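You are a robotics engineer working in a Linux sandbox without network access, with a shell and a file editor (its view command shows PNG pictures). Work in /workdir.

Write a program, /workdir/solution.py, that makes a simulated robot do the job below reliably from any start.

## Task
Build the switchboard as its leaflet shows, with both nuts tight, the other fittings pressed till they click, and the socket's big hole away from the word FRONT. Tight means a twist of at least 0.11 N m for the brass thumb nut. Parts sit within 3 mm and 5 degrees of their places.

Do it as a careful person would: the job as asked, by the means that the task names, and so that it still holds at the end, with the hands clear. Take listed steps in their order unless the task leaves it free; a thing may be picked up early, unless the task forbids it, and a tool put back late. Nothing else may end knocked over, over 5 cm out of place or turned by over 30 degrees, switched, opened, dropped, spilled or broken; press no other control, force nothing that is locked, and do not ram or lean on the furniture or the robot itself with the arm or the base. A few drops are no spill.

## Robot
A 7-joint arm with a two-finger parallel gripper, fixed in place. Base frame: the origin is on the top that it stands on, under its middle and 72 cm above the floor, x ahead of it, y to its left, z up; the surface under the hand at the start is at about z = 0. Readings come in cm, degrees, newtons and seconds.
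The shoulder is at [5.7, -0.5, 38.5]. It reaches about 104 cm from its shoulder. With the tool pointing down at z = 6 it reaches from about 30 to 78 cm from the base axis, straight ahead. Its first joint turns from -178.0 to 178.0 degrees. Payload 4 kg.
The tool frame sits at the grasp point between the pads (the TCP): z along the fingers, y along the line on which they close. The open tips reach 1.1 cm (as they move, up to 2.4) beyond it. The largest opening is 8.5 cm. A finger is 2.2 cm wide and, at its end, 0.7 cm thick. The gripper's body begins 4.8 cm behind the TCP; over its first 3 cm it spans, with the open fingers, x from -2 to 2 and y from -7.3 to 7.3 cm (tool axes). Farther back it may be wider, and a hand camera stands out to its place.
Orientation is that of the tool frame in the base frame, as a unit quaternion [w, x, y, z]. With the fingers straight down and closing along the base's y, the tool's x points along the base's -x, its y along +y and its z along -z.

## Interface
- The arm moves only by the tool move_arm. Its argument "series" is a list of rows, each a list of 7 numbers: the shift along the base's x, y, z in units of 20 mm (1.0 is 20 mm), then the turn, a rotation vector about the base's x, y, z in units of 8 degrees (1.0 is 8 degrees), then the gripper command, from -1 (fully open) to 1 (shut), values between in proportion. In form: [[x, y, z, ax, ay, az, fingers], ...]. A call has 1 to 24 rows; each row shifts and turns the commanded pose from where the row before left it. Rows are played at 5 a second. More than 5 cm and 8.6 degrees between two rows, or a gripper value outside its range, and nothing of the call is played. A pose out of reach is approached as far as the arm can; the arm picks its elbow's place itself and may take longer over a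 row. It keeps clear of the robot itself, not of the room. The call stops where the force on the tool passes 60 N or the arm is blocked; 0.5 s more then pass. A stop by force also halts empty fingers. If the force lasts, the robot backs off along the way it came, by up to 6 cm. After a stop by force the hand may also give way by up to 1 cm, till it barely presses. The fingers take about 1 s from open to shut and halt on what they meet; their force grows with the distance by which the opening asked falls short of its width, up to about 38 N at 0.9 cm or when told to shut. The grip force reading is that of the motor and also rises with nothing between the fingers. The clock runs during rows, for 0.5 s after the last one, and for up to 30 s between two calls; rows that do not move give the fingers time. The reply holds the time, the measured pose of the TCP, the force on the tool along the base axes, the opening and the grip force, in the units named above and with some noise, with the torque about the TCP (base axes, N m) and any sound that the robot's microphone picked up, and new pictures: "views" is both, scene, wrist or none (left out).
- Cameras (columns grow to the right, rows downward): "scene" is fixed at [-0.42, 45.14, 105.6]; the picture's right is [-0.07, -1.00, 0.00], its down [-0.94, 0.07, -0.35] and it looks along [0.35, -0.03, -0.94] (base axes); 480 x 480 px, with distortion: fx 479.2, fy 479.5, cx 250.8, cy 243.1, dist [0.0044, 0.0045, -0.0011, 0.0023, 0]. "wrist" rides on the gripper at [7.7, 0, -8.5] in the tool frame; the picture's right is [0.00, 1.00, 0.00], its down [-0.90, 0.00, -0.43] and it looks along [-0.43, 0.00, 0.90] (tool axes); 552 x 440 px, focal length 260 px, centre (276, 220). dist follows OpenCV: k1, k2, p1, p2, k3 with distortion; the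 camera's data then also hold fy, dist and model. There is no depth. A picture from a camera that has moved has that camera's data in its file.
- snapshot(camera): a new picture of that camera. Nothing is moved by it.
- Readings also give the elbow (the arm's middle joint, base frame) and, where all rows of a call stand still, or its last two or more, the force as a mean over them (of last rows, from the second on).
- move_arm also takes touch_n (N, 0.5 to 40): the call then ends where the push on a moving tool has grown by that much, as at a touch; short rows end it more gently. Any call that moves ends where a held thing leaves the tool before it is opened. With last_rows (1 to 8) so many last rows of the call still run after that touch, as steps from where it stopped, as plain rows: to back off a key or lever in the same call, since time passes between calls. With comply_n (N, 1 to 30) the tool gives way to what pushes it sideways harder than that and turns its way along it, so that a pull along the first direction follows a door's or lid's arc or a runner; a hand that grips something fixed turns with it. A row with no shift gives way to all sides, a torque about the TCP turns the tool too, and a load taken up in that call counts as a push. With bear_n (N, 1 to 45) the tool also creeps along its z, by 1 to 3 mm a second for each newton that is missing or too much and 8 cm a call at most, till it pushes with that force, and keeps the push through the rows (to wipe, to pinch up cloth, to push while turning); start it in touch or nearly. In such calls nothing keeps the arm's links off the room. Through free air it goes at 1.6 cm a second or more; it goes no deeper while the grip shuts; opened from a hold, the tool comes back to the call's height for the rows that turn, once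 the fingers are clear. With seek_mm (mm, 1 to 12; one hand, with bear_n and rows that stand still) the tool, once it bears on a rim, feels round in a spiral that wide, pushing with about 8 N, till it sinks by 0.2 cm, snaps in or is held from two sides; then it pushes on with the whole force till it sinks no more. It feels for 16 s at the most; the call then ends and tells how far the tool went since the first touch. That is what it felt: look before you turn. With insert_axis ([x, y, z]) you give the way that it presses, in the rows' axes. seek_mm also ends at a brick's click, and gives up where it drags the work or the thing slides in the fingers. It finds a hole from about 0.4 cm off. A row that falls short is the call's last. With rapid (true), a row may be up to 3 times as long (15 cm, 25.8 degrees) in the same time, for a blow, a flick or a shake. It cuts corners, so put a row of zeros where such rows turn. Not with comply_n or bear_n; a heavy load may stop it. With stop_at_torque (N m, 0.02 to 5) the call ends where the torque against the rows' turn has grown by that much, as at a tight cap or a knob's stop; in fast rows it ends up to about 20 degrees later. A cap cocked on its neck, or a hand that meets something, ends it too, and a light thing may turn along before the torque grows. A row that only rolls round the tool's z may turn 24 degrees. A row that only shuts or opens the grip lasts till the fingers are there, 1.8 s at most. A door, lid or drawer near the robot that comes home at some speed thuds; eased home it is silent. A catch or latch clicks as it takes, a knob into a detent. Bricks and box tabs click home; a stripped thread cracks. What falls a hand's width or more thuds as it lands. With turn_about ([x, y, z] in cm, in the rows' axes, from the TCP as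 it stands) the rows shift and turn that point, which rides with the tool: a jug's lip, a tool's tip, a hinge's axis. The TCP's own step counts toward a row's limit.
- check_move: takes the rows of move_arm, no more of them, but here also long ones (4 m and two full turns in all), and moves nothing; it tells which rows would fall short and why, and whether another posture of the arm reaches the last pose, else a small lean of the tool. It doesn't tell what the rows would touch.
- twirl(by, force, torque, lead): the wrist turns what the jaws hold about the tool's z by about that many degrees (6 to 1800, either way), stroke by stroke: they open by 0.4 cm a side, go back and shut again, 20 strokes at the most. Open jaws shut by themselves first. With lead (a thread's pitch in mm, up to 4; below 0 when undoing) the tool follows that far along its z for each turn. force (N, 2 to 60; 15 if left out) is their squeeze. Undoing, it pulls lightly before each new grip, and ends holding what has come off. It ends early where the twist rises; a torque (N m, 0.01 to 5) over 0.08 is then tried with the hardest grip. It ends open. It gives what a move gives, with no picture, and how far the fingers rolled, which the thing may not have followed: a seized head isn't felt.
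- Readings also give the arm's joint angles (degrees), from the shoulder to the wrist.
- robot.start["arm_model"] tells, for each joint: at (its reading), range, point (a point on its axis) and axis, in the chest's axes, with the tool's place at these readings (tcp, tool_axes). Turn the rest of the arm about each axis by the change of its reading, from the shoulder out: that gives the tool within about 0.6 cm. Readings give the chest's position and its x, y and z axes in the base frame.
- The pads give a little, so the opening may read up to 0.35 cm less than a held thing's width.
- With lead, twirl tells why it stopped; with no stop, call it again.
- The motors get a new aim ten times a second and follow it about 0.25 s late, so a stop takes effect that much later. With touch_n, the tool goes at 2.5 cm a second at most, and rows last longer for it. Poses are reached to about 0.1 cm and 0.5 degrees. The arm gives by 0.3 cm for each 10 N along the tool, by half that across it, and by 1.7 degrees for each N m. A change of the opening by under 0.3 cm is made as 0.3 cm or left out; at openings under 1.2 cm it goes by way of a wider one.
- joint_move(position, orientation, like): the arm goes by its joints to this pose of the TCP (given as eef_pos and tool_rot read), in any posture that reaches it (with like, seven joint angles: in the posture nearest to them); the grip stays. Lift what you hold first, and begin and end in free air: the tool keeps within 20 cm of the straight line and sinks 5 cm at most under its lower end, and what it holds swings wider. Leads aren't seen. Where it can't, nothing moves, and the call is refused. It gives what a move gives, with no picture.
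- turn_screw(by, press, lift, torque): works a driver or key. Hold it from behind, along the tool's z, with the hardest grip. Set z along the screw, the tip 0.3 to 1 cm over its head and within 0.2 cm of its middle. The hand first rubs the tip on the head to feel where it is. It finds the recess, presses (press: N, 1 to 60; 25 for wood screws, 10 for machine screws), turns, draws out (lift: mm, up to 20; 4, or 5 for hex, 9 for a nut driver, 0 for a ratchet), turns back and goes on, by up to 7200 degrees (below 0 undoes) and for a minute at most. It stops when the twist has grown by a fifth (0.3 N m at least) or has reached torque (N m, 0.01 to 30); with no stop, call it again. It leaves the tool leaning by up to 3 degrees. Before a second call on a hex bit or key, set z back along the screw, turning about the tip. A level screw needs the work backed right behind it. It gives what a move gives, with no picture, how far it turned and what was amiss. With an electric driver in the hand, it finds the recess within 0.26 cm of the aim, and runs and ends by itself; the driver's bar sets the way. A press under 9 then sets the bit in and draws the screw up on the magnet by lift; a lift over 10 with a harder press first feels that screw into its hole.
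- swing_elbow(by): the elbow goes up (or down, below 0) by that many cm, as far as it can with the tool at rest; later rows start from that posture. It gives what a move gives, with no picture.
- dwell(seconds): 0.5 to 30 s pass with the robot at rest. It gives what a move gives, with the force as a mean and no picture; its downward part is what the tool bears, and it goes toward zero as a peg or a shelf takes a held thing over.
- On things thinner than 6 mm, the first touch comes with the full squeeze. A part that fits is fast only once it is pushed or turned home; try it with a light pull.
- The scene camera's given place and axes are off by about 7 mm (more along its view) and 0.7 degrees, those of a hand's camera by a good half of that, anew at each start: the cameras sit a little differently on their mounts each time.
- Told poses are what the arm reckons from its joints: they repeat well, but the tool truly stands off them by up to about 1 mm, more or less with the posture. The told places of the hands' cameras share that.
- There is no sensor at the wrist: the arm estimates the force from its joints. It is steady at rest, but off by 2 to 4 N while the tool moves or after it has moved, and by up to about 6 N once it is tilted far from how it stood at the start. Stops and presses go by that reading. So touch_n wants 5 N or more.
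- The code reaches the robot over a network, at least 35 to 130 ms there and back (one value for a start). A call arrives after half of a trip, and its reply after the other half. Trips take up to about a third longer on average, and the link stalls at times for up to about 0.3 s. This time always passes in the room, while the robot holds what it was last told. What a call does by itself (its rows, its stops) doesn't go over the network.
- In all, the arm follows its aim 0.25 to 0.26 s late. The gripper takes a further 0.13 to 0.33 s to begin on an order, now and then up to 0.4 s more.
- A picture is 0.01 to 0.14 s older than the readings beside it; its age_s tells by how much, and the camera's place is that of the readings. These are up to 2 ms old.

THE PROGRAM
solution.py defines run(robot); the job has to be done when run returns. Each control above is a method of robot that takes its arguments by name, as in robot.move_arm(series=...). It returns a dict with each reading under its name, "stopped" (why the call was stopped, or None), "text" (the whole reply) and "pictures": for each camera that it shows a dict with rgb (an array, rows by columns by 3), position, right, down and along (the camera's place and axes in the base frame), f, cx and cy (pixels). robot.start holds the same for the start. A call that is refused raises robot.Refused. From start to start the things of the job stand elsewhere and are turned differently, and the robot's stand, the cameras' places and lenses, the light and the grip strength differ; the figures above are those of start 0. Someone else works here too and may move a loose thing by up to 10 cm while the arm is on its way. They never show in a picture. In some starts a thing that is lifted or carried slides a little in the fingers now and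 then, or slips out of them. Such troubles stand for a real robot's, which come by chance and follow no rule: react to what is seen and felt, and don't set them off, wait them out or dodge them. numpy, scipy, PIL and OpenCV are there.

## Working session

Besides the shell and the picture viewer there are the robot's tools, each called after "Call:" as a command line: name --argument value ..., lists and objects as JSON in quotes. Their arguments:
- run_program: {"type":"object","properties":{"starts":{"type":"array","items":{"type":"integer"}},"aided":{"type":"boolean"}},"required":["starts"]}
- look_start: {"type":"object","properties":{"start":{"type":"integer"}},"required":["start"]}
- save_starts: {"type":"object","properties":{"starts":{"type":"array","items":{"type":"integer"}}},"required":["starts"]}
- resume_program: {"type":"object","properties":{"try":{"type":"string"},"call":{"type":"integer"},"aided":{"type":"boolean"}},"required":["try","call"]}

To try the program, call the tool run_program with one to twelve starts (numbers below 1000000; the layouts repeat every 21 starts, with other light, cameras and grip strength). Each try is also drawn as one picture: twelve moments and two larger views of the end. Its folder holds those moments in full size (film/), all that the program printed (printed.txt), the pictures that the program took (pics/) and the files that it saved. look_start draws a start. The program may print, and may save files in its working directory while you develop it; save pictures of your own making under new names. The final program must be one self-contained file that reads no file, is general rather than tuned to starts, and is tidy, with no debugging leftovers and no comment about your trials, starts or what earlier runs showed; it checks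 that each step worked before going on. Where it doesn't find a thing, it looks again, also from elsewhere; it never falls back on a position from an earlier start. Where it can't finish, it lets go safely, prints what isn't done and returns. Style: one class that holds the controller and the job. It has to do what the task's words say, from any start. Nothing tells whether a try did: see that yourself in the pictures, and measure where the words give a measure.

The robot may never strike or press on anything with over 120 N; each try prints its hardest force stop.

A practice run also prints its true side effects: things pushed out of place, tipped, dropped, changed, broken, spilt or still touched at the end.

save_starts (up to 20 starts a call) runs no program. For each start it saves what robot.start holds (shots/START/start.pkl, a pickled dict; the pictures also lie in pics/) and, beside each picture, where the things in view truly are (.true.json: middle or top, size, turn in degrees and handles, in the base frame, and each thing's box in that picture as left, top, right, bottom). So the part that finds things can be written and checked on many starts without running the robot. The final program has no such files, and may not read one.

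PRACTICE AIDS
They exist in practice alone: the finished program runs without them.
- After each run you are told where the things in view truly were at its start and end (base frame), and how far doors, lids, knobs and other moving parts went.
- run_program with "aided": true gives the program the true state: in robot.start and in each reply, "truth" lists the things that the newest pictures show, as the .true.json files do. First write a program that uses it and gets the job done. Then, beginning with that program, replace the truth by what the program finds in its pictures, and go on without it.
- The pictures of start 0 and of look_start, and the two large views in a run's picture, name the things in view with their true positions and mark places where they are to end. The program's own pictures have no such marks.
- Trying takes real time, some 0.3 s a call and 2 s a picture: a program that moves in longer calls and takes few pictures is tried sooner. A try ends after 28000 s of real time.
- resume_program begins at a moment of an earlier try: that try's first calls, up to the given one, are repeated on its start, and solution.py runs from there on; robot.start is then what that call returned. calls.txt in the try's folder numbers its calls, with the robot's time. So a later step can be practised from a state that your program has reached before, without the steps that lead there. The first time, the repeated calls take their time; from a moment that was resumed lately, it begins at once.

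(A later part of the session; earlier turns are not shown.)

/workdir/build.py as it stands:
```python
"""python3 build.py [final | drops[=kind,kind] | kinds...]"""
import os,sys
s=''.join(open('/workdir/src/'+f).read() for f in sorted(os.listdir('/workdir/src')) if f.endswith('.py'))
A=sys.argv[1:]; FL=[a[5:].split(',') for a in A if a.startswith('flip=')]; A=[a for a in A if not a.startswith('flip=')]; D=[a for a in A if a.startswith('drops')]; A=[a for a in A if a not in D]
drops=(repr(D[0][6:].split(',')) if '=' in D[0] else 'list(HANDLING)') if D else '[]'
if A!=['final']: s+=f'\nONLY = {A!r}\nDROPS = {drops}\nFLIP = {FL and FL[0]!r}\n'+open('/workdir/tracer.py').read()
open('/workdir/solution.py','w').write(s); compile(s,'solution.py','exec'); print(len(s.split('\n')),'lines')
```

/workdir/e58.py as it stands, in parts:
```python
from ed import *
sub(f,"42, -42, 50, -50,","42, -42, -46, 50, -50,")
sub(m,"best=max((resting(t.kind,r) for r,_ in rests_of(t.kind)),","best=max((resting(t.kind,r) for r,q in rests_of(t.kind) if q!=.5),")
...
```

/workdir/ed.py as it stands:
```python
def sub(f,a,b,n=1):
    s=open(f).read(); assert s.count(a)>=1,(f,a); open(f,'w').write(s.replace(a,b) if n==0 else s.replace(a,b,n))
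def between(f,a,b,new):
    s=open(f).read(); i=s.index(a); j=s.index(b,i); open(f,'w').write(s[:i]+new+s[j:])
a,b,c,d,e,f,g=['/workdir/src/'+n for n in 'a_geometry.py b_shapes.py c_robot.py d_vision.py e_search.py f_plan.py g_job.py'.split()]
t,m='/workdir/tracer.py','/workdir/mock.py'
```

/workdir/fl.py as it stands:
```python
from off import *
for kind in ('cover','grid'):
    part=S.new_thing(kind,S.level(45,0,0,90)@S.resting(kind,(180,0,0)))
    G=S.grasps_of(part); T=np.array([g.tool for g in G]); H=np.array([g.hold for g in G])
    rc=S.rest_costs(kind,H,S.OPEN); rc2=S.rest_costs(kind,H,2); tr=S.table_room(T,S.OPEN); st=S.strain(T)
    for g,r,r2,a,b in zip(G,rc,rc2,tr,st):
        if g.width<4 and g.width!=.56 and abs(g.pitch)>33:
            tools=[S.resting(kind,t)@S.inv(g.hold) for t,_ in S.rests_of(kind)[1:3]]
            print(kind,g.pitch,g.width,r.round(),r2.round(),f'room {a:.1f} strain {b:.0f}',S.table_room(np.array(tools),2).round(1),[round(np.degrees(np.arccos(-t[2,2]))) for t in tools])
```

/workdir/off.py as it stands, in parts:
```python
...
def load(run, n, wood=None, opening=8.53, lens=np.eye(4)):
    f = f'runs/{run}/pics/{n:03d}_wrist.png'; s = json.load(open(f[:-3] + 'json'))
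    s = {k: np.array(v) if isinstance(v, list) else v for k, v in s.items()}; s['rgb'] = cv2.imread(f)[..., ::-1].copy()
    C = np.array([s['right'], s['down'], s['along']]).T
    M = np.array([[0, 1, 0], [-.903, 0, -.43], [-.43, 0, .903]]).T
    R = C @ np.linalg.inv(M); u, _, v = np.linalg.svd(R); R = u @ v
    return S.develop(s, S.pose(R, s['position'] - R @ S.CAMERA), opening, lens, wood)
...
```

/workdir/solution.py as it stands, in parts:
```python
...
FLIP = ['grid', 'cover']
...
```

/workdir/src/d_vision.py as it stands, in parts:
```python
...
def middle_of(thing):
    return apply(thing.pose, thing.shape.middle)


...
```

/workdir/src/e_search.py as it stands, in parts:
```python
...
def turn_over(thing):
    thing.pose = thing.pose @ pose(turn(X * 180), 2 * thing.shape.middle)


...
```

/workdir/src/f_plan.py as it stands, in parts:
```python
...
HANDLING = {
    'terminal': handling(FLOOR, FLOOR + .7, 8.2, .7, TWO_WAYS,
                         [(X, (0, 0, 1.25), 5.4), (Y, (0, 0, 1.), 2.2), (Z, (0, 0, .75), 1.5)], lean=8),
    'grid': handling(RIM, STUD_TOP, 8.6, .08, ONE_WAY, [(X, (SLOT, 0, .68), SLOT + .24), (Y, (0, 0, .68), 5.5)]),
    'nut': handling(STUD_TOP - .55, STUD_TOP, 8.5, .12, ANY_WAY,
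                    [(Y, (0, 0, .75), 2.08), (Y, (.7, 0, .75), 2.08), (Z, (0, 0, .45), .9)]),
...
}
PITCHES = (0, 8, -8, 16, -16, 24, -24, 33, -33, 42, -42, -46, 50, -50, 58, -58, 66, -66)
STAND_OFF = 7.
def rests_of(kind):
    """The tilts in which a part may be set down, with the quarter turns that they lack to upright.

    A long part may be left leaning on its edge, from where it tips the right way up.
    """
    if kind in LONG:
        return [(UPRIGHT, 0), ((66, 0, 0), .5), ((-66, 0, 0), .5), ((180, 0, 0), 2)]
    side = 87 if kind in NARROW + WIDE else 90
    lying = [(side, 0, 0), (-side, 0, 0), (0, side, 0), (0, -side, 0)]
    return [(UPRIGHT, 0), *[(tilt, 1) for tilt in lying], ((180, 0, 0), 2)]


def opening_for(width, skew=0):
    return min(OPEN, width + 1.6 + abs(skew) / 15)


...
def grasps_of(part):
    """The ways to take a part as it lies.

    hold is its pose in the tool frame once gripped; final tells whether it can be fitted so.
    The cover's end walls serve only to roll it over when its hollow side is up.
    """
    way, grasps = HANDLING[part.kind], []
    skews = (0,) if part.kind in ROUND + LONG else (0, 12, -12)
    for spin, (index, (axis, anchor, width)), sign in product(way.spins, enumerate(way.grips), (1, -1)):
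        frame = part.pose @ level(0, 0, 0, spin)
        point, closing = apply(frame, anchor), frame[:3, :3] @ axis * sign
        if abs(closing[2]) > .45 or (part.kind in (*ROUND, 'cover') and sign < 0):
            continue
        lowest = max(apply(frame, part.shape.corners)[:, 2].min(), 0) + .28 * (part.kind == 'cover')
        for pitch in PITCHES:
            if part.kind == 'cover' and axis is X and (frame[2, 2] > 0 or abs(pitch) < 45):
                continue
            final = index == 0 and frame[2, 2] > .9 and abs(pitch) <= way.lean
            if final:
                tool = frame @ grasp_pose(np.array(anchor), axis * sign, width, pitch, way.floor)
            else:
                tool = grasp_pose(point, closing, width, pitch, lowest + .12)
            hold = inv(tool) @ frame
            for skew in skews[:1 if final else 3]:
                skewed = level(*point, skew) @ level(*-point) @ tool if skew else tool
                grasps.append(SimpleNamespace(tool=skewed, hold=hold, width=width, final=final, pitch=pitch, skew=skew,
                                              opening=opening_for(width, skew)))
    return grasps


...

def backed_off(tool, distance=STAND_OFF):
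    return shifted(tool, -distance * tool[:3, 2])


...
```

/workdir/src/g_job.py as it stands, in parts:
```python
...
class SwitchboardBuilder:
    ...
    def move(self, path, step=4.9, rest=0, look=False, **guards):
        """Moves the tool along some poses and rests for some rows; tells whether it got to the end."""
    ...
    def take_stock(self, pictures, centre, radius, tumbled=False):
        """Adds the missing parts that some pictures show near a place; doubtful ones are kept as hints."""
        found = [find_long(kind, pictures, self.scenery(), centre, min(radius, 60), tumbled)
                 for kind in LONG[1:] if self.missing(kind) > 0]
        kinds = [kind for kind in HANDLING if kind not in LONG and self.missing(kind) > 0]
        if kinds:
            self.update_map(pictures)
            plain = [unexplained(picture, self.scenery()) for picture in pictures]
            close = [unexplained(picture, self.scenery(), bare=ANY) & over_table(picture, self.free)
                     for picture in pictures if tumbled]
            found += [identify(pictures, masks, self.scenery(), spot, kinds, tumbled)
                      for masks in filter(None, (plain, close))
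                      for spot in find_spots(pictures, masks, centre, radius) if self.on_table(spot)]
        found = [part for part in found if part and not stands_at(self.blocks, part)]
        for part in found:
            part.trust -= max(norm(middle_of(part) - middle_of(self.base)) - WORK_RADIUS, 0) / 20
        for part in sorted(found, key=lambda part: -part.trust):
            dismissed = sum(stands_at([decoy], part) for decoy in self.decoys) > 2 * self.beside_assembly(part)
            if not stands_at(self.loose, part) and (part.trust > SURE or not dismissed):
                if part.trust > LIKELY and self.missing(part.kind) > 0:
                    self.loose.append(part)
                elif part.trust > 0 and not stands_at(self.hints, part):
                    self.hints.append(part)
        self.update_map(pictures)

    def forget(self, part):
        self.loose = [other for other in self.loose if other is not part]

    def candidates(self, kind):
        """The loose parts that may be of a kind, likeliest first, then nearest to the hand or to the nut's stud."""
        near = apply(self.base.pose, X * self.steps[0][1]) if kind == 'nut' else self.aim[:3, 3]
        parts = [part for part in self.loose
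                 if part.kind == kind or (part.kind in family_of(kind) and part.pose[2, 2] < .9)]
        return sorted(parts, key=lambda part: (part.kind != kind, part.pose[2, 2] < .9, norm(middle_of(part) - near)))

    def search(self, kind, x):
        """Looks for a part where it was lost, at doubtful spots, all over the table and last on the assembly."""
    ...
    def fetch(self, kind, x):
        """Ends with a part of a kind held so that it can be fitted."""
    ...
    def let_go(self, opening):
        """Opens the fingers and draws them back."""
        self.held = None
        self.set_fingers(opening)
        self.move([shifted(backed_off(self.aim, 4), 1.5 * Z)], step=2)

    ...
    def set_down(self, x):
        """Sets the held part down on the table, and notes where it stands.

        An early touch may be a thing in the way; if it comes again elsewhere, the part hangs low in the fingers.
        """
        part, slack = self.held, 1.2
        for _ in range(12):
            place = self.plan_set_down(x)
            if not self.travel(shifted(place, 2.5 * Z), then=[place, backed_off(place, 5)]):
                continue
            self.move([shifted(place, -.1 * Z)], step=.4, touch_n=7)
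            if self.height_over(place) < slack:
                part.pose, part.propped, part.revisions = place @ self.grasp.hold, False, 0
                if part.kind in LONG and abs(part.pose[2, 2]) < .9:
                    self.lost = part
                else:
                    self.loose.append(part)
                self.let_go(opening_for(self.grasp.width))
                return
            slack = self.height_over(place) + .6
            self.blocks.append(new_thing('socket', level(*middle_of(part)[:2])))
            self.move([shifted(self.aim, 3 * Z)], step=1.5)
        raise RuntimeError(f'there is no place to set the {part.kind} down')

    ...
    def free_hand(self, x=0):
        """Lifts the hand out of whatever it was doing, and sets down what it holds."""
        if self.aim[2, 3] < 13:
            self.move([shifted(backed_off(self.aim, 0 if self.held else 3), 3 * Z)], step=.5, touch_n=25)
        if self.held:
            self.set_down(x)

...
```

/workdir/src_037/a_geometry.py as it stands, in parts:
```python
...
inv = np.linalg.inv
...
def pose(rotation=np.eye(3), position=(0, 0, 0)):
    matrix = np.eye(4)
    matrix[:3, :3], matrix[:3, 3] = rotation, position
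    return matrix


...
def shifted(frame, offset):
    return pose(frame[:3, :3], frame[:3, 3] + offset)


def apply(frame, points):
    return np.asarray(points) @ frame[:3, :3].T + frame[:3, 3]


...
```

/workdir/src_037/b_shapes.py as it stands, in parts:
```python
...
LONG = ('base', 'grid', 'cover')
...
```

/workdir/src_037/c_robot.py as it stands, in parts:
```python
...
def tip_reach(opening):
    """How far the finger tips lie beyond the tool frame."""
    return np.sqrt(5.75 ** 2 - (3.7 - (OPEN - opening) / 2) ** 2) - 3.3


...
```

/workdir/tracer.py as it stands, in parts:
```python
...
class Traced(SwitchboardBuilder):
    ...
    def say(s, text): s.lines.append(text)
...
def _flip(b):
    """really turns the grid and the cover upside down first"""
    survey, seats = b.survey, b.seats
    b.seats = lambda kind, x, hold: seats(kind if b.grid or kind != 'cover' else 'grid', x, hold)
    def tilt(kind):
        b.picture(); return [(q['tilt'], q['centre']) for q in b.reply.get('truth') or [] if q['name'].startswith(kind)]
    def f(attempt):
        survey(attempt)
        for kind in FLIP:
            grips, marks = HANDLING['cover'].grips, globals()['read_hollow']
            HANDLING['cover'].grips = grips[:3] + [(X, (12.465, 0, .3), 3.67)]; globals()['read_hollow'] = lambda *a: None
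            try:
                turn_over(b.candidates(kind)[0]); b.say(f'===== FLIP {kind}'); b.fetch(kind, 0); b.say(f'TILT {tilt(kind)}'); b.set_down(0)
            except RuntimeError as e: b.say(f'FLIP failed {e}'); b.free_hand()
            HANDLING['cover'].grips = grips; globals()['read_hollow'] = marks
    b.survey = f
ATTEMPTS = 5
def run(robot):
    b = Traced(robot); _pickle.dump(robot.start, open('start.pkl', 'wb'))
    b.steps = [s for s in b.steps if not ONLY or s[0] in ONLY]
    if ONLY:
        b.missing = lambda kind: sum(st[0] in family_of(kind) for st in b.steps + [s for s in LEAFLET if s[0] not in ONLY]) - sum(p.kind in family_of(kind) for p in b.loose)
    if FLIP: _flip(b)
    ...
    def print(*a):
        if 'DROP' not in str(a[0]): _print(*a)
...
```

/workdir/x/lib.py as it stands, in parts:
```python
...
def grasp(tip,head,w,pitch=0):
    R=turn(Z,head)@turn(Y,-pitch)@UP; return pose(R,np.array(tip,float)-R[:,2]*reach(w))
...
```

```bash
cd /workdir && cat > fl2.py <<'E'
from off import *
import pickle,sys
from scipy.spatial.transform import Rotation as R
for s,n in ((180,37),(181,39),(183,38)):
    L=pickle.load(open(f'runs/038_start{s}/calls.pkl','rb'))
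    for i in range(n-3,n+7):
        name,k,o=L[i]
        if name=='check_move': continue
        w,x,y,z=o['tool_rot']; M=R.from_quat([x,y,z,w]).as_matrix()
        print(s,i+1,name[:5],o['t'],o['eef_pos'],'z',M[:,2],'y',M[:,1],o['grip_width'],[l for l in o['text'].split('\n') if l.startswith('heard')],[(q['centre'],q['yaw'],q['tilt']) for q in o.get('truth') or [] if q['name'].startswith('grid')])
E
python3 fl2.py; for s in 180 181 183; do sed -n "/^===== FLIP cover/,/^===== ('grid/p" runs/038_start$s/trace.txt | grep -v "travel()\|swing\|follow_assembly\|^    [a-z]\|take_stock\|settle\|check \|unwind\|calib\|twirl" | sed 's/ \+/ /g' | cut -c1-170 | head -22; done
```

```text
180 35 move_ 97.5 [17.11, 46.48, 18.46] z [-0.79  0.28 -0.55] y [ 0.62  0.28 -0.74] 2.57 [] [([13.9, 47.1, 19.2], 24.0, 84)]
180 36 move_ 100.4 [13.81, 50.7, 5.25] z [-0.8   0.47 -0.37] y [ 0.5   0.86 -0.  ] 2.57 [] [([10.6, 49.9, 5.0], 60.0, 114)]
180 37 move_ 102.4 [13.75, 50.68, 2.89] z [-0.8   0.47 -0.37] y [0.5  0.86 0.  ] 2.57 [] [([10.6, 49.8, 2.7], 60.0, 114)]
180 38 move_ 104.3 [13.73, 50.67, 2.87] z [-0.8   0.47 -0.37] y [0.5  0.86 0.  ] 4.13 [] [([11.1, 49.5, 2.5], 60.0, 125)]
180 39 move_ 105.5 [17.02, 48.79, 5.71] z [-0.8   0.47 -0.38] y [0.5  0.86 0.  ] 4.13 [] [([14.2, 48.3, 4.2], 34.0, 66)]
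180 40 swing 109.6 [16.96, 48.85, 5.68] z [-0.8   0.47 -0.38] y [0.5  0.86 0.  ] 4.13 [] [([14.1, 48.4, 4.1], 37.0, 76)]
180 42 move_ 113.5 [17.75, 49.0, 16.55] z [-0.56  0.32 -0.76] y [0.5  0.87 0.  ] 8.5 [] [([15.2, 55.0, 0.4], 41.0, 0)]
180 44 move_ 117.7 [5.51, 46.68, 17.42] z [-0.18  0.3  -0.94] y [ 0.86  0.5  -0.01] 8.5 [] [([15.2, 55.0, 0.4], 41.0, 0)]
181 37 move_ 98.0 [6.85, 61.84, 16.27] z [-0.8   0.46 -0.37] y [ 0.5   0.87 -0.  ] 2.55 [] [([6.0, 65.1, 16.1], -120.0, 114)]
181 38 move_ 99.4 [6.74, 61.84, 5.22] z [-0.8   0.46 -0.37] y [ 0.5   0.86 -0.01] 2.55 [] [([5.9, 65.1, 5.0], -120.0, 114)]
181 39 move_ 101.4 [6.81, 61.82, 2.83] z [-0.8   0.47 -0.37] y [0.5  0.87 0.  ] 2.55 [] [([6.0, 65.0, 2.7], -120.0, 114)]
181 40 move_ 103.2 [6.81, 61.82, 2.66] z [-0.8   0.46 -0.37] y [ 0.5   0.86 -0.01] 4.13 [] [([6.5, 64.3, 2.4], -121.0, 128)]
181 41 move_ 104.3 [10.01, 59.95, 5.67] z [-0.8   0.47 -0.37] y [ 0.5   0.86 -0.01] 4.13 [] [([8.8, 62.5, 4.0], -98.0, 73)]
181 43 move_ 108.3 [13.37, 64.77, 16.63] z [-0.56  0.32 -0.76] y [ 0.5   0.87 -0.  ] 8.47 [] [([2.1, 63.1, 0.4], -108.0, 0)]
181 44 swing 110.7 [13.32, 64.76, 16.61] z [-0.56  0.32 -0.76] y [ 0.5   0.87 -0.  ] 8.47 [] [([2.1, 63.1, 0.4], -108.0, 0)]
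181 46 move_ 114.5 [1.17, 61.31, 17.37] z [-0.17  0.3  -0.94] y [ 0.87  0.5  -0.  ] 8.47 [] [([2.1, 63.1, 0.4], -108.0, 0)]
183 36 move_ 94.2 [8.38, 55.13, 12.75] z [-0.65  0.35 -0.67] y [ 0.76  0.35 -0.55] 2.56 [] [([5.1, 55.7, 12.9], 25.0, 83)]
183 37 move_ 97.4 [9.3, 59.75, 5.07] z [-0.6   0.71 -0.37] y [ 0.77  0.64 -0.  ] 2.56 [] [([6.0, 60.0, 5.0], 40.0, 114)]
183 38 move_ 99.3 [9.26, 59.71, 2.75] z [-0.6   0.71 -0.36] y [ 0.77  0.64 -0.  ] 2.56 [] [([6.0, 60.0, 2.7], 40.0, 115)]
183 39 move_ 101.3 [9.25, 59.7, 2.73] z [-0.6   0.71 -0.36] y [ 0.77  0.64 -0.  ] 4.24 [] [([6.1, 59.3, 2.5], 39.0, 126)]
183 40 move_ 102.4 [11.71, 56.85, 5.47] z [-0.59  0.71 -0.37] y [0.77 0.64 0.  ] 4.24 [] [([8.3, 57.4, 3.8], 18.0, 73)]
183 42 move_ 106.6 [13.36, 59.67, 16.51] z [-0.56  0.32 -0.76] y [ 0.5   0.86 -0.  ] 8.52 [] [([5.4, 67.0, 0.4], 53.0, 0)]
183 43 swing 109.9 [13.38, 59.7, 16.46] z [-0.56  0.32 -0.76] y [ 0.5   0.87 -0.  ] 8.52 [] [([5.4, 67.0, 0.4], 53.0, 0)]
183 45 move_ 113.9 [1.14, 56.31, 17.33] z [-0.17  0.3  -0.94] y [0.87 0.5  0.  ] 8.52 [] [([5.4, 67.0, 0.4], 53.0, 0)]
===== FLIP cover
#63 t153 search(cover, 0) -> None 
#63 t153 plan_grasp() -> grasp[22. 37. 2. -7. 3. 70.] fin1 p-8 sk0 w5.8 c12 
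#65 t158 recognise() -> cover[40.24 6.72 0.66] y91.4 up1.00 ag0.85 tr1.22 
#65 t158 plan_grasp() -> grasp[21. 37. 2. -7. 3. 70.] fin1 p-8 sk0 w5.8 c11 
 #68 move_ {'touch_n': 10} z2.33 F[1.8, 1.9, -2.2] w6.63 
#70 t165 take() -> True w5.81 [-1.93 0. 2.7 ] rot[-7.97 0. -0. ]
TILT [(0, [40.2, 7.2, 3.9])]
#71 t166 plan_set_down(0) -> P[30.67 38.85 2.4 ][-7. 4. 58.] 
 #74 move_ {'touch_n': 7} z2.37 F[0.2, 0.0, -2.9] w5.81 
===== ('grid', 0) t=176.0
===== FLIP cover
#59 t134 plan_grasp() -> grasp[40. 45. 2. -0. -0. 52.] fin0 p0 sk0 w5.8 c301 
#61 t140 recognise() -> cover[40.35 31.57 0.64] y92.4 up-1.00 ag0.75 tr1.17 
#61 t140 plan_grasp() -> grasp[40. 45. 2. -0. -0. 52.] fin0 p0 sk0 w5.8 c301 
 #64 move_ {'touch_n': 10} z2.05 F[-0.2, 1.4, 1.2] w7.46 
#66 t147 take() -> True w5.81 [ 2.08 -0. 0.89] rot[-0.02 0. 0. ]
#66 t147 plan_set_down(0) -> P[ 4.41 33.66 2.19][ -0. -0. -53.] 
 #69 move_ {'touch_n': 7} z2.15 F[0.7, 1.8, 1.9] w5.81 stopped in row 7: the force on the tool changed by as much as was asked; 's line, as far along as the tool got
#71 t159 plan_grasp() -> grasp[ 95. 61. 3. -26. 38. 35.] fin0 p-46 sk0 w3.7 c183 
#73 t164 recognise() -> cover[ 6.16 35.03 0.65] y40.1 up-1.00 ag0.95 tr1.55 
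#73 t164 plan_grasp() -> grasp[ 95. 61. 3. -27. 38. 35.] fin0 p-46 sk0 w3.7 c180 
 #76 move_ {'touch_n': 10} z2.81 F[-3.4, 2.3, -0.4] w5.32 
#78 t171 take() -> True w3.64 [ 0.45 -12.47 1.69] rot[41.17 -0. 0. ]
#78 t171 plan_set_down(0) -> P[ 4.4 41.84 2.86][ 41. 54. 142.] 
 #83 move_ {'touch_n': 7} z2.85 F[0.6, -0.9, 1.3] w3.64 
 #142 move_ {'touch_n': 10} z7.89 F[0.9, 1.1, 2.0] w8.5 
 #148 move_ {'touch_n': 10} z7.85 F[1.6, 1.3, 2.7] w8.5 
 #154 move_ {'touch_n': 10} z8.69 F[2.0, 1.1, 0.3] w8.5 
 #161 move_ {'touch_n': 10} z7.96 F[0.8, 0.9, 1.1] w8.5 
#164 t452 comb_assembly(cover, [ 8.61 29.89 0. ]) -> False 
!! #164 t452 search: the cover is not in sight
FLIP failed the cover is not in sight
===== FLIP cover
#58 t135 plan_grasp() -> grasp[47. 55. 3. -0. -0. 43.] fin0 p0 sk0 w0.6 c304 
#60 t140 recognise() -> cover[40.91 40.1 0.69] y90.0 up-1.00 ag0.80 tr1.32 
#60 t140 plan_grasp() -> grasp[47. 55. 3. -0. -0. 43.] fin0 p0 sk0 w0.6 c303 
 #63 move_ {'touch_n': 10} z2.61 F[-1.4, 1.1, 0.0] w2.16 
#65 t147 take() -> True w0.56 [-0.02 -2.62 1.3 ] rot[0.03 0. 0. ]
#65 t147 plan_set_down(0) -> P[16.09 43.02 2.6 ][ 0. 0. -17.] 
 #69 move_ {'touch_n': 7} z2.61 F[-2.1, -0.7, 2.6] w0.56 
#71 t158 plan_grasp() -> grasp[ 45. 31. 3. 45. 12. -75.] fin0 p-46 sk0 w3.7 c186 
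#73 t163 recognise() -> cover[13.81 44.3 0.64] y60.2 up-1.00 ag0.95 tr1.54 
#73 t163 plan_grasp() -> grasp[ 45. 31. 3. 44. 12. -75.] fin0 p-46 sk0 w3.7 c184 
 #76 move_ {'touch_n': 10} z2.68 F[-1.4, -0.8, 0.3] w5.28 
#78 t170 take() -> True w3.64 [ 0.37 -12.47 1.65] rot[41.23 -0. 0. ]
#78 t170 plan_set_down(0) -> P[18.49 37.14 2.92][68. -5. 85.] 
#81 t177 plan_set_down(0) -> P[51.38 14.24 2.92][ -66. 16. -103.] 
 #84 move_ {'touch_n': 7} z4.48 F[-12.6, -3.6, -0.3] w1.96 stopped in row 7: the force on the tool changed by as much as was asked; 's line, as far along as the tool got
FLIP failed the cover slipped out of the fingers
 #86 move_ {'touch_n': 25} z11.83 F[-1.4, -1.7, -3.7] w1.68 
===== ('grid', 0) t=191.7
```

```bash
cd /workdir && cat > e60.py <<'E'
from ed import *
sub(f,"42, -42, -46, 50, -50,","42, -42, 50, -50,")
sub(f,"A long part may be left leaning on its edge, from where it tips the right way up.","A long part may be stood on its edge, and then tipped the right way up.")
sub(f,"((66, 0, 0), .5), ((-66, 0, 0), .5)","((90, 0, 0), .5), ((-90, 0, 0), .5)")
sub(f,"""            if part.kind == 'cover' and axis is X and (frame[2, 2] > 0 or abs(pitch) < 45):
                continue
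""","")
sub(f,"""            hold = inv(tool) @ frame
""","""            hold = inv(tool) @ frame
            if part.kind == 'cover' and axis is X and not .35 < hold[2, 2] < .87:
                continue
""")
sub(f,"The cover's end walls serve only to roll it over when its hollow side is up.","The cover's end walls are taken only aslant from its hollow side, to roll it over.")
sub(f,'''def backed_off(''','''def tipping_path(part, tool):
    """The poses that take the finger tips over a long part that stands on its edge, and draw it onto its underside."""
    corner = min(apply(tool, [(x, 0, tip_reach(2)) for x in (-1.1, 1.1)]), key=lambda point: point[2])
    beyond, top = part.pose[:3, 2] * [1, 1, 0], part.shape.size[1]
    start = shifted(tool, beyond * ((middle_of(part) - corner) @ beyond) + Z * (top - corner[2]))
    return [shifted(start, beyond * ahead + Z * rise) for ahead, rise in ((-3, 1.2), (3, 1.2), (3, -1), (-3.5, -1))]


def backed_off(''')
sub(g,"""                if part.kind in LONG and abs(part.pose[2, 2]) < .9:
                    self.lost = part
                else:
                    self.loose.append(part)
                self.let_go(opening_for(self.grasp.width))
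                return
""","""                self.loose.append(part)
                self.let_go(opening_for(self.grasp.width))
                on_edge = part.kind in LONG and abs(part.pose[2, 2]) < .5
                if on_edge and self.move(tipping_path(part, place), step=.5, touch_n=10):
                    self.forget(part)
                    self.lost = part
                return
""")
between(t,"        for kind in FLIP:","    b.survey = f","""        for kind in FLIP:
            grips, marks, ways = HANDLING['cover'].grips, globals()['read_hollow'], globals()['grasps_of']
            if kind != 'back':
                HANDLING['cover'].grips = grips[:3] + [(X, (12.465, 0, .3), 3.67)]; globals()['read_hollow'] = lambda *a: None
            try:
                b.say(f'===== FLIP {kind}')
                if kind == 'back': kind = 'cover'
                else:
                    if not b.candidates(kind): b.search(kind, 0)
                    turn_over(b.candidates(kind)[0])
                b.fetch(kind, 0); b.say(f'TILT {tilt(kind)}'); b.set_down(0)
            except RuntimeError as e: b.say(f'FLIP failed {e}'); b.free_hand()
            HANDLING['cover'].grips = grips; globals()['read_hollow'] = marks
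""")
E
PYTHONPATH=. python3 e60.py; awk 'length>120' src/*.py; python3 fl.py | head -8; python3 build.py flip=grid,cover,back none
```

```text
cover 42 0.4 [ inf 159.  inf 307.] [ inf 159.  inf 307.] room 4.5 strain 56 [  1.6 -23.4] [48, 132]
cover -42 0.4 [ inf  inf 159. 307.] [ inf  inf 159. 307.] room 2.1 strain 115 [-23.4   4.1] [132, 48]
cover 50 0.4 [ inf 156.  inf 310.] [ inf 156.  inf 310.] room 3.9 strain 58 [  3.6 -26.6] [40, 140]
cover -50 0.4 [ inf  inf 156.  inf] [ inf  inf 156.  inf] room 0.2 strain 116 [-26.6   4.6] [140, 40]
cover 58 0.4 [ inf 154.  inf 313.] [ inf 154.  inf 313.] room 2.5 strain 111 [  5.  -29.2] [32, 148]
cover -58 0.4 [ inf  inf 154.  inf] [ inf  inf 154.  inf] room -1.8 strain 116 [-29.2   5. ] [148, 32]
cover 66 0.4 [ inf 152.  inf 317.] [ inf 152.  inf 317.] room 1.0 strain 167 [  5.3 -31.3] [24, 156]
cover -66 0.4 [ inf  inf 152.  inf] [ inf  inf 152.  inf] room -3.7 strain 114 [-31.3   5.3] [156, 24]
2247 lines
```

Call:
run_program --starts '[184,185,186,187]' --aided true

```text
start 184: the program ran to its end; ended at 136 s after 63 calls; force stops 0; side effects: none; picture: runs/039_start184/film.png
truly, at the start (base frame, cm): switchboard base middle [30.5, 44.1, 3.7], turned -94.0 degrees; grid frame middle [20.0, 47.2, 0.4], turned -87.0 degrees; terminal block middle [40.8, 74.5, 0.8], turned 43.0 degrees; brass thumb nut middle [12.0, 61.3, 0.5], turned -107.0 degrees; brass thumb nut middle [11.1, 30.8, 0.5], turned -56.0 degrees; rocker module middle [29.9, 85.4, 1.1], turned -32.0 degrees; rocker module middle [13.6, 70.2, 1.1], turned 175.0 degrees; rocker module middle [35.5, 22.5, 1.1], turned -21.0 degrees; fan regulator module middle [40.6, 83.4, 2.3], turned 179.0 degrees; red indicator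 module middle [50.6, 27.2, 1.1], turned 163.0 degrees; socket module middle [7.1, 48.5, 1.8], turned 53.0 degrees; black charger module middle [20.2, 76.7, 1.1], turned -4.0 degrees; cover plate middle [40.8, 44.5, 0.7], turned -92.0 degrees; regulator knob middle [39.5, 62.6, 0.8], turned 34.0 degrees; ball top middle [38.8, 7.8, 1.6], turned -90.0 degrees; steel thumb nut middle [34.8, 13.5, 0.5], turned -90.0 degrees
truly, at the end (base frame, cm): switchboard base middle [30.5, 44.1, 3.7], turned -94.0 degrees; grid frame middle [15.3, 45.7, 0.4], turned -84.0 degrees; terminal block middle [40.8, 74.5, 0.8], turned 43.0 degrees; brass thumb nut middle [12.0, 61.3, 0.5], turned -107.0 degrees; brass thumb nut middle [11.1, 30.8, 0.5], turned -56.0 degrees; rocker module middle [29.9, 85.4, 1.1], turned -32.0 degrees; rocker module middle [13.6, 70.2, 1.1], turned 175.0 degrees; rocker module middle [35.5, 22.5, 1.1], turned -21.0 degrees; fan regulator module middle [40.6, 83.4, 2.3], turned 179.0 degrees; red indicator module middle [50.6, 27.2, 1.1], turned 163.0 degrees; socket module middle [7.1, 48.5, 1.8], turned 53.0 degrees; black charger module middle [20.2, 76.7, 1.1], turned -4.0 degrees; cover plate middle [41.5, 35.5, 0.7], turned -80.0 degrees; regulator knob middle [39.5, 62.6, 0.8], turned 34.0 degrees; steel thumb nut middle [34.8, 13.5, 0.5], turned -90.0 degrees; steel thumb nut middle [28.8, 13.5, 0.5], turned -90.0 degrees
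The switchboard is built.
t 135.8 calls 63

start 185: the program ran to its end; ended at 294 s after 131 calls; force stops 0; side effects: none; picture: runs/039_start185/film.png
truly, at the start (base frame, cm): switchboard base middle [30.9, -26.9, 3.7], turned -180.0 degrees; grid frame middle [26.6, -13.2, 0.4], turned 176.0 degrees; terminal block middle [54.1, -37.1, 0.8], turned -94.0 degrees; brass thumb nut middle [46.6, -12.7, 0.5], turned -56.0 degrees; brass thumb nut middle [4.4, -20.5, 0.5], turned -177.0 degrees; rocker module middle [74.1, -30.9, 1.1], turned -40.0 degrees; rocker module middle [61.4, -15.5, 1.1], turned 10.0 degrees; rocker module middle [7.0, -47.6, 1.1], turned 123.0 degrees; fan regulator module middle [65.3, -29.2, 2.3], turned -97.0 degrees; red indicator module middle [4.2, -26.3, 1.1], turned -129.0 degrees; socket module middle [66.8, -40.7, 1.8], turned 125.0 degrees; black charger module middle [57.6, -27.5, 1.1], turned 75.0 degrees; cover plate middle [31.9, -37.3, 0.7], turned -179.0 degrees; regulator knob middle [50.8, -27.5, 0.8], turned 143.0 degrees; switchboard leaflet middle [39.0, -52.3, 13.3], turned -179.0 degrees
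truly, at the end (base frame, cm): switchboard base middle [30.9, -26.9, 3.7], turned -180.0 degrees; grid frame middle [46.0, 0.1, 0.4], turned 160.0 degrees; terminal block middle [54.1, -37.1, 0.8], turned -94.0 degrees; brass thumb nut middle [46.6, -12.7, 0.5], turned -56.0 degrees; brass thumb nut middle [4.4, -20.5, 0.5], turned -177.0 degrees; rocker module middle [74.1, -30.9, 1.1], turned -40.0 degrees; rocker module middle [61.4, -15.5, 1.1], turned 10.0 degrees; rocker module middle [7.0, -47.6, 1.1], turned 123.0 degrees; fan regulator module middle [65.3, -29.2, 2.3], turned -97.0 degrees; red indicator module middle [4.2, -26.3, 1.1], turned -129.0 degrees; socket module middle [66.8, -40.7, 1.8], turned 125.0 degrees; black charger module middle [57.6, -27.5, 1.1], turned 75.0 degrees; cover plate middle [71.0, 0.0, 0.7], turned -40.0 degrees; regulator knob middle [50.8, -27.5, 0.8], turned 143.0 degrees
The switchboard is built.
t 293.7 calls 131

start 186: the program ran to its end; ended at 319 s after 154 calls; force stops 0; side effects: none; picture: runs/039_start186/film.png
truly, at the start (base frame, cm): switchboard base middle [25.5, 38.4, 3.7], turned -88.0 degrees; grid frame middle [11.7, 35.4, 0.4], turned -82.0 degrees; terminal block middle [23.4, 79.2, 0.8], turned 104.0 degrees; brass thumb nut middle [13.6, 63.5, 0.5], turned -75.0 degrees; brass thumb nut middle [14.5, 15.7, 0.5], turned -112.0 degrees; rocker module middle [36.2, 55.6, 1.1], turned 144.0 degrees; rocker module middle [37.5, 64.7, 1.1], turned 100.0 degrees; rocker module middle [41.4, 14.1, 1.1], turned 27.0 degrees; fan regulator module middle [11.3, 56.2, 2.3], turned -145.0 degrees; red indicator module middle [30.2, 10.7, 1.1], turned 27.0 degrees; socket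 module middle [36.4, 81.3, 1.8], turned -23.0 degrees; black charger module middle [30.7, 67.1, 1.1], turned -154.0 degrees; cover plate middle [36.1, 33.0, 0.7], turned -94.0 degrees; regulator knob middle [26.2, 60.1, 0.8], turned -39.0 degrees
truly, at the end (base frame, cm): switchboard base middle [25.5, 38.4, 3.7], turned -88.0 degrees; grid frame middle [6.0, 35.2, 0.4], turned 140.0 degrees; terminal block middle [23.4, 79.2, 0.8], turned 104.0 degrees; brass thumb nut middle [13.6, 63.4, 0.5], turned -75.0 degrees; brass thumb nut middle [14.5, 15.7, 0.5], turned -112.0 degrees; rocker module middle [36.2, 55.6, 1.1], turned 144.0 degrees; rocker module middle [37.5, 64.7, 1.1], turned 100.0 degrees; rocker module middle [41.4, 14.1, 1.1], turned 27.0 degrees; fan regulator module middle [12.0, 55.9, 2.3], turned -137.0 degrees; red indicator module middle [30.2, 10.7, 1.1], turned 27.0 degrees; socket module middle [36.4, 81.3, 1.8], turned -23.0 degrees; black charger module middle [30.7, 67.1, 1.1], turned -154.0 degrees; cover plate middle [6.1, 65.1, 0.7], turned -120.0 degrees; regulator knob middle [26.2, 60.1, 0.8], turned -39.0 degrees; switchboard leaflet middle [51.9, 42.0, 13.3], turned -90.0 degrees
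The switchboard is built.
t 318.9 calls 154

start 187: the program ran to its end; ended at 318 s after 131 calls; force stops 0; side effects: none; picture: runs/039_start187/film.png
truly, at the start (base frame, cm): switchboard base middle [30.3, 35.0, 3.7], turned -90.0 degrees; grid frame middle [8.6, 40.4, 0.4], turned 94.0 degrees; terminal block middle [42.3, 76.3, 0.8], turned -31.0 degrees; brass thumb nut middle [20.3, 42.5, 0.5], turned 108.0 degrees; brass thumb nut middle [19.4, 20.9, 0.5], turned 139.0 degrees; rocker module middle [7.0, 60.0, 1.1], turned 30.0 degrees; rocker module middle [18.0, 51.1, 1.1], turned -23.0 degrees; rocker module middle [28.5, 9.6, 1.1], turned 54.0 degrees; fan regulator module middle [51.0, 72.9, 2.3], turned -165.0 degrees; red indicator module middle [35.8, 12.0, 1.1], turned 11.0 degrees; socket module middle [39.4, 53.6, 1.8], turned 128.0 degrees; black charger module middle [23.7, 60.9, 1.1], turned -25.0 degrees; cover plate middle [39.3, 32.6, 0.7], turned 91.0 degrees; regulator knob middle [19.6, 36.4, 0.8], turned 95.0 degrees; switchboard leaflet middle [57.4, 46.1, 13.3], turned -89.0 degrees
truly, at the end (base frame, cm): switchboard base middle [30.3, 35.0, 3.7], turned -90.0 degrees; grid frame middle [8.5, 29.9, 0.4], turned -180.0 degrees; brass thumb nut middle [20.3, 42.5, 0.5], turned 108.0 degrees; brass thumb nut middle [19.4, 20.9, 0.5], turned 139.0 degrees; rocker module middle [6.9, 60.1, 1.1], turned 30.0 degrees; rocker module middle [19.0, 50.8, 1.1], turned -28.0 degrees; rocker module middle [28.5, 9.6, 1.1], turned 54.0 degrees; fan regulator module middle [53.0, 89.1, 2.3], turned 149.0 degrees; red indicator module middle [35.8, 12.0, 1.1], turned 11.0 degrees; cover plate middle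 [6.0, 50.0, 0.7], turned 40.0 degrees; regulator knob middle [19.6, 36.4, 0.8], turned 95.0 degrees; steel thumb nut middle [28.8, 3.5, 0.5], turned -90.0 degrees; steel thumb nut middle [34.8, 3.5, 0.5], turned -90.0 degrees; switchboard leaflet middle [35.8, 71.7, 4.3], turned -117.0 degrees; shaft sleeve middle [30.8, -2.5, 1.7], turned -90.0 degrees
The switchboard is built.
t 317.8 calls 131
```

```bash
cd /workdir && for s in 184 185 186 187; do echo "#### $s"; grep -v "travel()\|swing\|follow_assembly\|^    [a-z]\|take_stock\|settle\|check \|unwind\|calib\|twirl\|recognise\|^  #.*} z[^s]*$" runs/039_start$s/trace.txt | awk '!/plan_grasp/{if(p)print p; p=""; print} /plan_grasp/{p=$0}' | sed 's/ \+/ /g; s/the force on the tool changed.*//' | cut -c1-130 | head -34; done
```

```text
#### 184
===== FLIP grid
#17 t58 plan_grasp() -> grasp[ 88. 44. 3. -24. -2. 95.] fin0 p-24 sk0 w2.6 c171 
#22 t65 take() -> True w2.56 [0.8 2.35 2.02] rot[23.35 -0. 0. ]
#22 t65 plan_set_down(0) -> P[12.8 35.91 2.84][ 65. 12. 100.] 
 #24 move_ {} z12.77 F[-1.7, 0.6, -0.1] w0.0 stopped in row 5: the held thing left the tool; the commanded pose is now the measure
FLIP failed the grid slipped out of the fingers
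===== FLIP cover
#34 t93 search(cover, 0) -> None 
#36 t98 plan_grasp() -> grasp[51. 55. 2. 5. -6. 38.] fin1 p8 sk0 w5.8 c6 
#41 t105 take() -> True w5.8 [-2.24 0. 2. ] rot[ 7.97 -0. -0. ]
TILT [(0, [40.7, 44.1, 4.0])]
#42 t106 plan_set_down(0) -> P[41.02 37.27 2.29][ 7. -4. 57.] 
===== FLIP back
#49 t115 plan_grasp() -> grasp[43. 49. 2. 7. -4. 58.] fin1 p8 sk0 w5.8 c2 
#54 t122 take() -> True w5.8 [-2.22 0. 2.04] rot[ 7.97 0. -0. ]
TILT [(0, [41.5, 35.1, 3.9])]
#55 t123 plan_set_down(0) -> P[41.02 37.24 2.33][ 7. -4. 57.] 
#### 185
===== FLIP grid
#15 t51 plan_grasp() -> grasp[-64. 38. 3. 21. 37. 150.] fin0 p42 sk0 w2.6 c179 
#20 t58 take() -> True w2.56 [-0.53 2.35 1.87] rot[-38.32 -0. 0. ]
#20 t58 plan_set_down(0) -> P[35.66 -4.66 3.61][-18. 44. 22.] 
 #25 move_ {'touch_n': 7} z3.74 F[0.4, 2.2, 2.1] w2.56 stopped in row 7: 
#33 t96 search(grid, 0) -> None 
#36 t104 plan_grasp() -> grasp[ -8. 31. 2. -0. -0. -142.] fin1 p0 sk0 w2.6 c6 
#41 t110 take() -> True w2.56 [-0.05 -2.35 2.55] rot[-0. -0. -0.]
TILT [(180, [37.8, -6.2, 3.7])]
#42 t112 plan_set_down(0) -> P[43.78 0.76 2.55][ 0. -0. -111.] 
===== FLIP cover
#49 t127 plan_grasp() -> grasp[ -57. 45. 2. 7. -4. -122.] fin0 p-8 sk0 w5.8 c308 
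#54 t134 take() -> True w5.8 [2.9 0. 0.69] rot[7.95 0. 0. ]
#54 t134 plan_set_down(0) -> P[70.27 -2.94 2.38][ 8. 2. -74.] 
#61 t150 plan_grasp() -> grasp[-25. 51. 3. 24. -34. 36.] fin0 p42 sk0 w3.7 c169 
#66 t158 take() -> True w3.64 [ -0.41 -12.47 1.68] rot[-38.33 -0. 0. ]
#66 t158 plan_set_down(0) -> P[58.54 2.22 3.72][ 48. 3. -87.] 
 #70 move_ {'touch_n': 7} z4.24 F[-1.4, 1.9, 1.0] w3.68 stopped in row 7: 
#79 t192 search(cover, 0) -> None 
#81 t198 plan_grasp() -> grasp[ -3. 67. 3. -2. 2. -18.] fin1 p0 sk0 w5.8 c1 
#86 t205 take() -> True w5.8 [-2.22 0. 2.19] rot[ 0. 0. -0.]
TILT [(176, [69.6, -4.0, 4.4])]
#87 t207 plan_set_down(0) -> P[73.09 -0.76 2.19][ 0. -0. -19.] 
===== FLIP back
#96 t221 plan_grasp() -> grasp[-19. 47. 3. 42. -1. -91.] fin0 p-42 sk0 w0.4 c168 
#101 t228 take() -> True w0.41 [ 0.45 -14.1 1.73] rot[38.33 0. 0. ]
#101 t228 plan_set_down(0) -> P[ 80.37 -10.77 3.72][ 46. -12. 75.] 
 #105 move_ {'touch_n': 7} z4.0 F[0.0, 1.7, -0.8] w0.41 stopped in row 7: 
#114 t265 search(cover, 0) -> None 
#116 t270 plan_grasp() -> grasp[ -3. 65. 2. -0. -0. -37.] fin1 p0 sk0 w5.8 c1 
#121 t277 take() -> True w5.8 [-2.23 0. 2.1 ] rot[ 0. -0. -0.]
TILT [(0, [68.8, -2.5, 3.9])]
#122 t278 plan_set_down(0) -> P[72.71 -1.43 2.1 ][ 0. -0. -39.] 
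#### 186
===== FLIP grid
#16 t52 plan_grasp() -> grasp[ 74. 35. 3. 7. 3. -66.] fin0 p-8 sk0 w2.6 c303 
#21 t58 take() -> True w2.56 [ 0.76 -2.35 1.65] rot[ 7.92 -0. 0. ]
#21 t58 plan_set_down(0) -> P[11.97 32.06 2.54][ 7. 4. -63.] 
#28 t68 plan_grasp() -> grasp[ 61. 39. 3. 19. 15. -51.] fin0 p-24 sk0 w2.6 c179 
#33 t74 take() -> True w2.56 [ 0.71 -2.35 1.7 ] rot[23.28 0. 0. ]
#33 t74 plan_set_down(0) -> P[ 5.64 33.23 2.8 ][ 25. 61. 158.] 
#46 t117 search(grid, 0) -> None 
#48 t124 plan_grasp() -> grasp[ 85. 37. 3. 5. 7. -35.] fin1 p-8 sk0 w2.6 c3 
#53 t131 take() -> True w2.56 [0.02 2.35 2.69] rot[-7.97 0. -0. ]
TILT [(180, [8.4, 32.6, 3.7])]
#54 t133 plan_set_down(0) -> P[ 4.43 36.78 2.67][ 5. 6. -38.] 
===== FLIP cover
#61 t146 plan_grasp() -> grasp[48. 49. 3. -5. 6. 38.] fin0 p-8 sk0 w0.6 c304 
#66 t153 take() -> True w0.56 [ 0.73 -2.62 1.39] rot[8.01 0. 0. ]
#66 t153 plan_set_down(0) -> P[ 8. 63.23 2.78][ 4. 7. -26.] 
#73 t170 plan_grasp() -> grasp[ 74. 45. 3. 41. -10. -104.] fin0 p-42 sk0 w3.7 c169 
#78 t178 take() -> True w3.65 [ 0.4 -12.46 1.61] rot[38.36 0. 0. ]
#78 t178 plan_set_down(0) -> P[16.91 71.4 3.68][ 44. -20. 66.] 
#90 t206 search(cover, 0) -> None 
#92 t212 plan_grasp() -> grasp[ 84. 67. 2. 6. 6. -44.] fin1 p-8 sk0 w5.8 c7 
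#97 t219 take() -> True w5.92 [-2.05 0. 2.56] rot[-7.97 -0. -0. ]
TILT [(170, [8.6, 62.5, 4.4])]
#98 t220 plan_set_down(0) -> P[ 7.83 66.53 2.25][ 6. 6. -46.] 
===== FLIP back
#108 t237 plan_grasp() -> grasp[ 67. 62. 3. 37. -19. 63.] fin0 p42 sk0 w0.4 c167 
#113 t244 take() -> True w0.4 [ -0.42 -14.1 1.76] rot[-38.34 0. 0. ]
#113 t244 plan_set_down(0) -> P[ 0.89 51.67 3.77][ 47. -8. -100.] 
#126 t276 search(cover, 0) -> None 
#128 t280 plan_grasp() -> grasp[ 90. 65. 3. -0. 0. -31.] fin0 p0 sk0 w0.6 c101 
#133 t287 take() -> True w0.56 [0.02 2.62 2.89] rot[-0.04 0. -0. ]
#133 t287 plan_set_down(0) -> P[ 3.72 66.29 2.89][ 0. 0. -32.] 
#140 t297 plan_grasp() -> grasp[ 91. 63. 2. -4. -7. -31.] fin1 p8 sk0 w5.8 c2 
#145 t305 take() -> True w5.79 [-2.32 0. 2.04] rot[ 7.97 -0. -0. ]
#### 187
===== FLIP grid
#17 t54 plan_grasp() -> grasp[ 66. 48. 3. 29. 15. -62.] fin0 p-33 sk0 w2.6 c168 
#22 t60 take() -> True w2.55 [0.75 2.35 1.84] rot[31.17 0. 0. ]
#22 t60 plan_set_down(0) -> P[ 6.86 41.79 3.12][56. 9. 99.] 
#35 t96 search(grid, 0) -> None 
#37 t105 plan_grasp() -> grasp[94. 44. 3. -7. 4. 58.] fin1 p-8 sk0 w2.6 c4 
#42 t112 take() -> True w2.55 [0.13 2.35 2.58] rot[-7.97 -0. -0. ]
TILT [(180, [7.8, 43.9, 3.7])]
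#43 t113 plan_set_down(0) -> P[ 6.26 30.12 2.58][-0. 8. 0.] 
 #46 move_ {'touch_n': 7} z2.52 F[-0.6, -2.2, -0.6] w2.55 stopped in row 7: 
===== FLIP cover
#50 t129 plan_grasp() -> grasp[42. 49. 3. -0. -0. 49.] fin0 p0 sk0 w0.6 c301 
#55 t135 take() -> True w0.55 [ 0.01 -2.62 1.37] rot[ 0.05 -0. 0. ]
#55 t135 plan_set_down(0) -> P[51.15 9.64 2.67][-0. 0. 28.] 
#62 t152 plan_grasp() -> grasp[ 45. 28. 3. -42. 4. -95.] fin0 p42 sk0 w3.7 c176 
#67 t160 take() -> True w3.65 [ -0.49 -12.46 1.65] rot[-38.34 -0. 0. ]
#67 t160 plan_set_down(0) -> P[ 1.68 38.1 3.64][ 48. 0. -90.] 
#79 t191 search(cover, 0) -> None 
#79 t191 plan_grasp() -> grasp[ 88. 47. 2. -4. -7. -27.] fin1 p8 sk0 w5.8 c4 
#96 t246 search(cover, 0) -> None 
#99 t256 plan_grasp() -> grasp[ 86. 50. 2. -0. -0. -25.] fin1 p0 sk0 w5.8 c1 
#104 t263 take() -> True w5.8 [-2.2 0. 2.28] rot[-0. -0. -0.]
TILT [(180, [8.3, 48.2, 4.0])]
#105 t264 plan_set_down(0) -> P[ 7.68 51.41 2.28][ 0. 0. -48.] 
===== FLIP back
#110 t271 plan_grasp() -> grasp[ 88. 51. 2. -0. -0. -48.] fin1 p0 sk0 w5.8 c1 
#120 t293 search(cover, 0) -> None 
#124 t305 plan_grasp() -> grasp[ 60. 50. 3. 40. -14. 71.] fin0 p42 sk0 w0.4 c169 
 #127 move_ {'touch_n': 10} z5.25 F[-1.9, -1.3, 3.9] w2.03 stopped in row 7: 
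!! #127 t308 take: the fingers met something on the way to the cover
FLIP failed the fingers met something on the way to the cover
```

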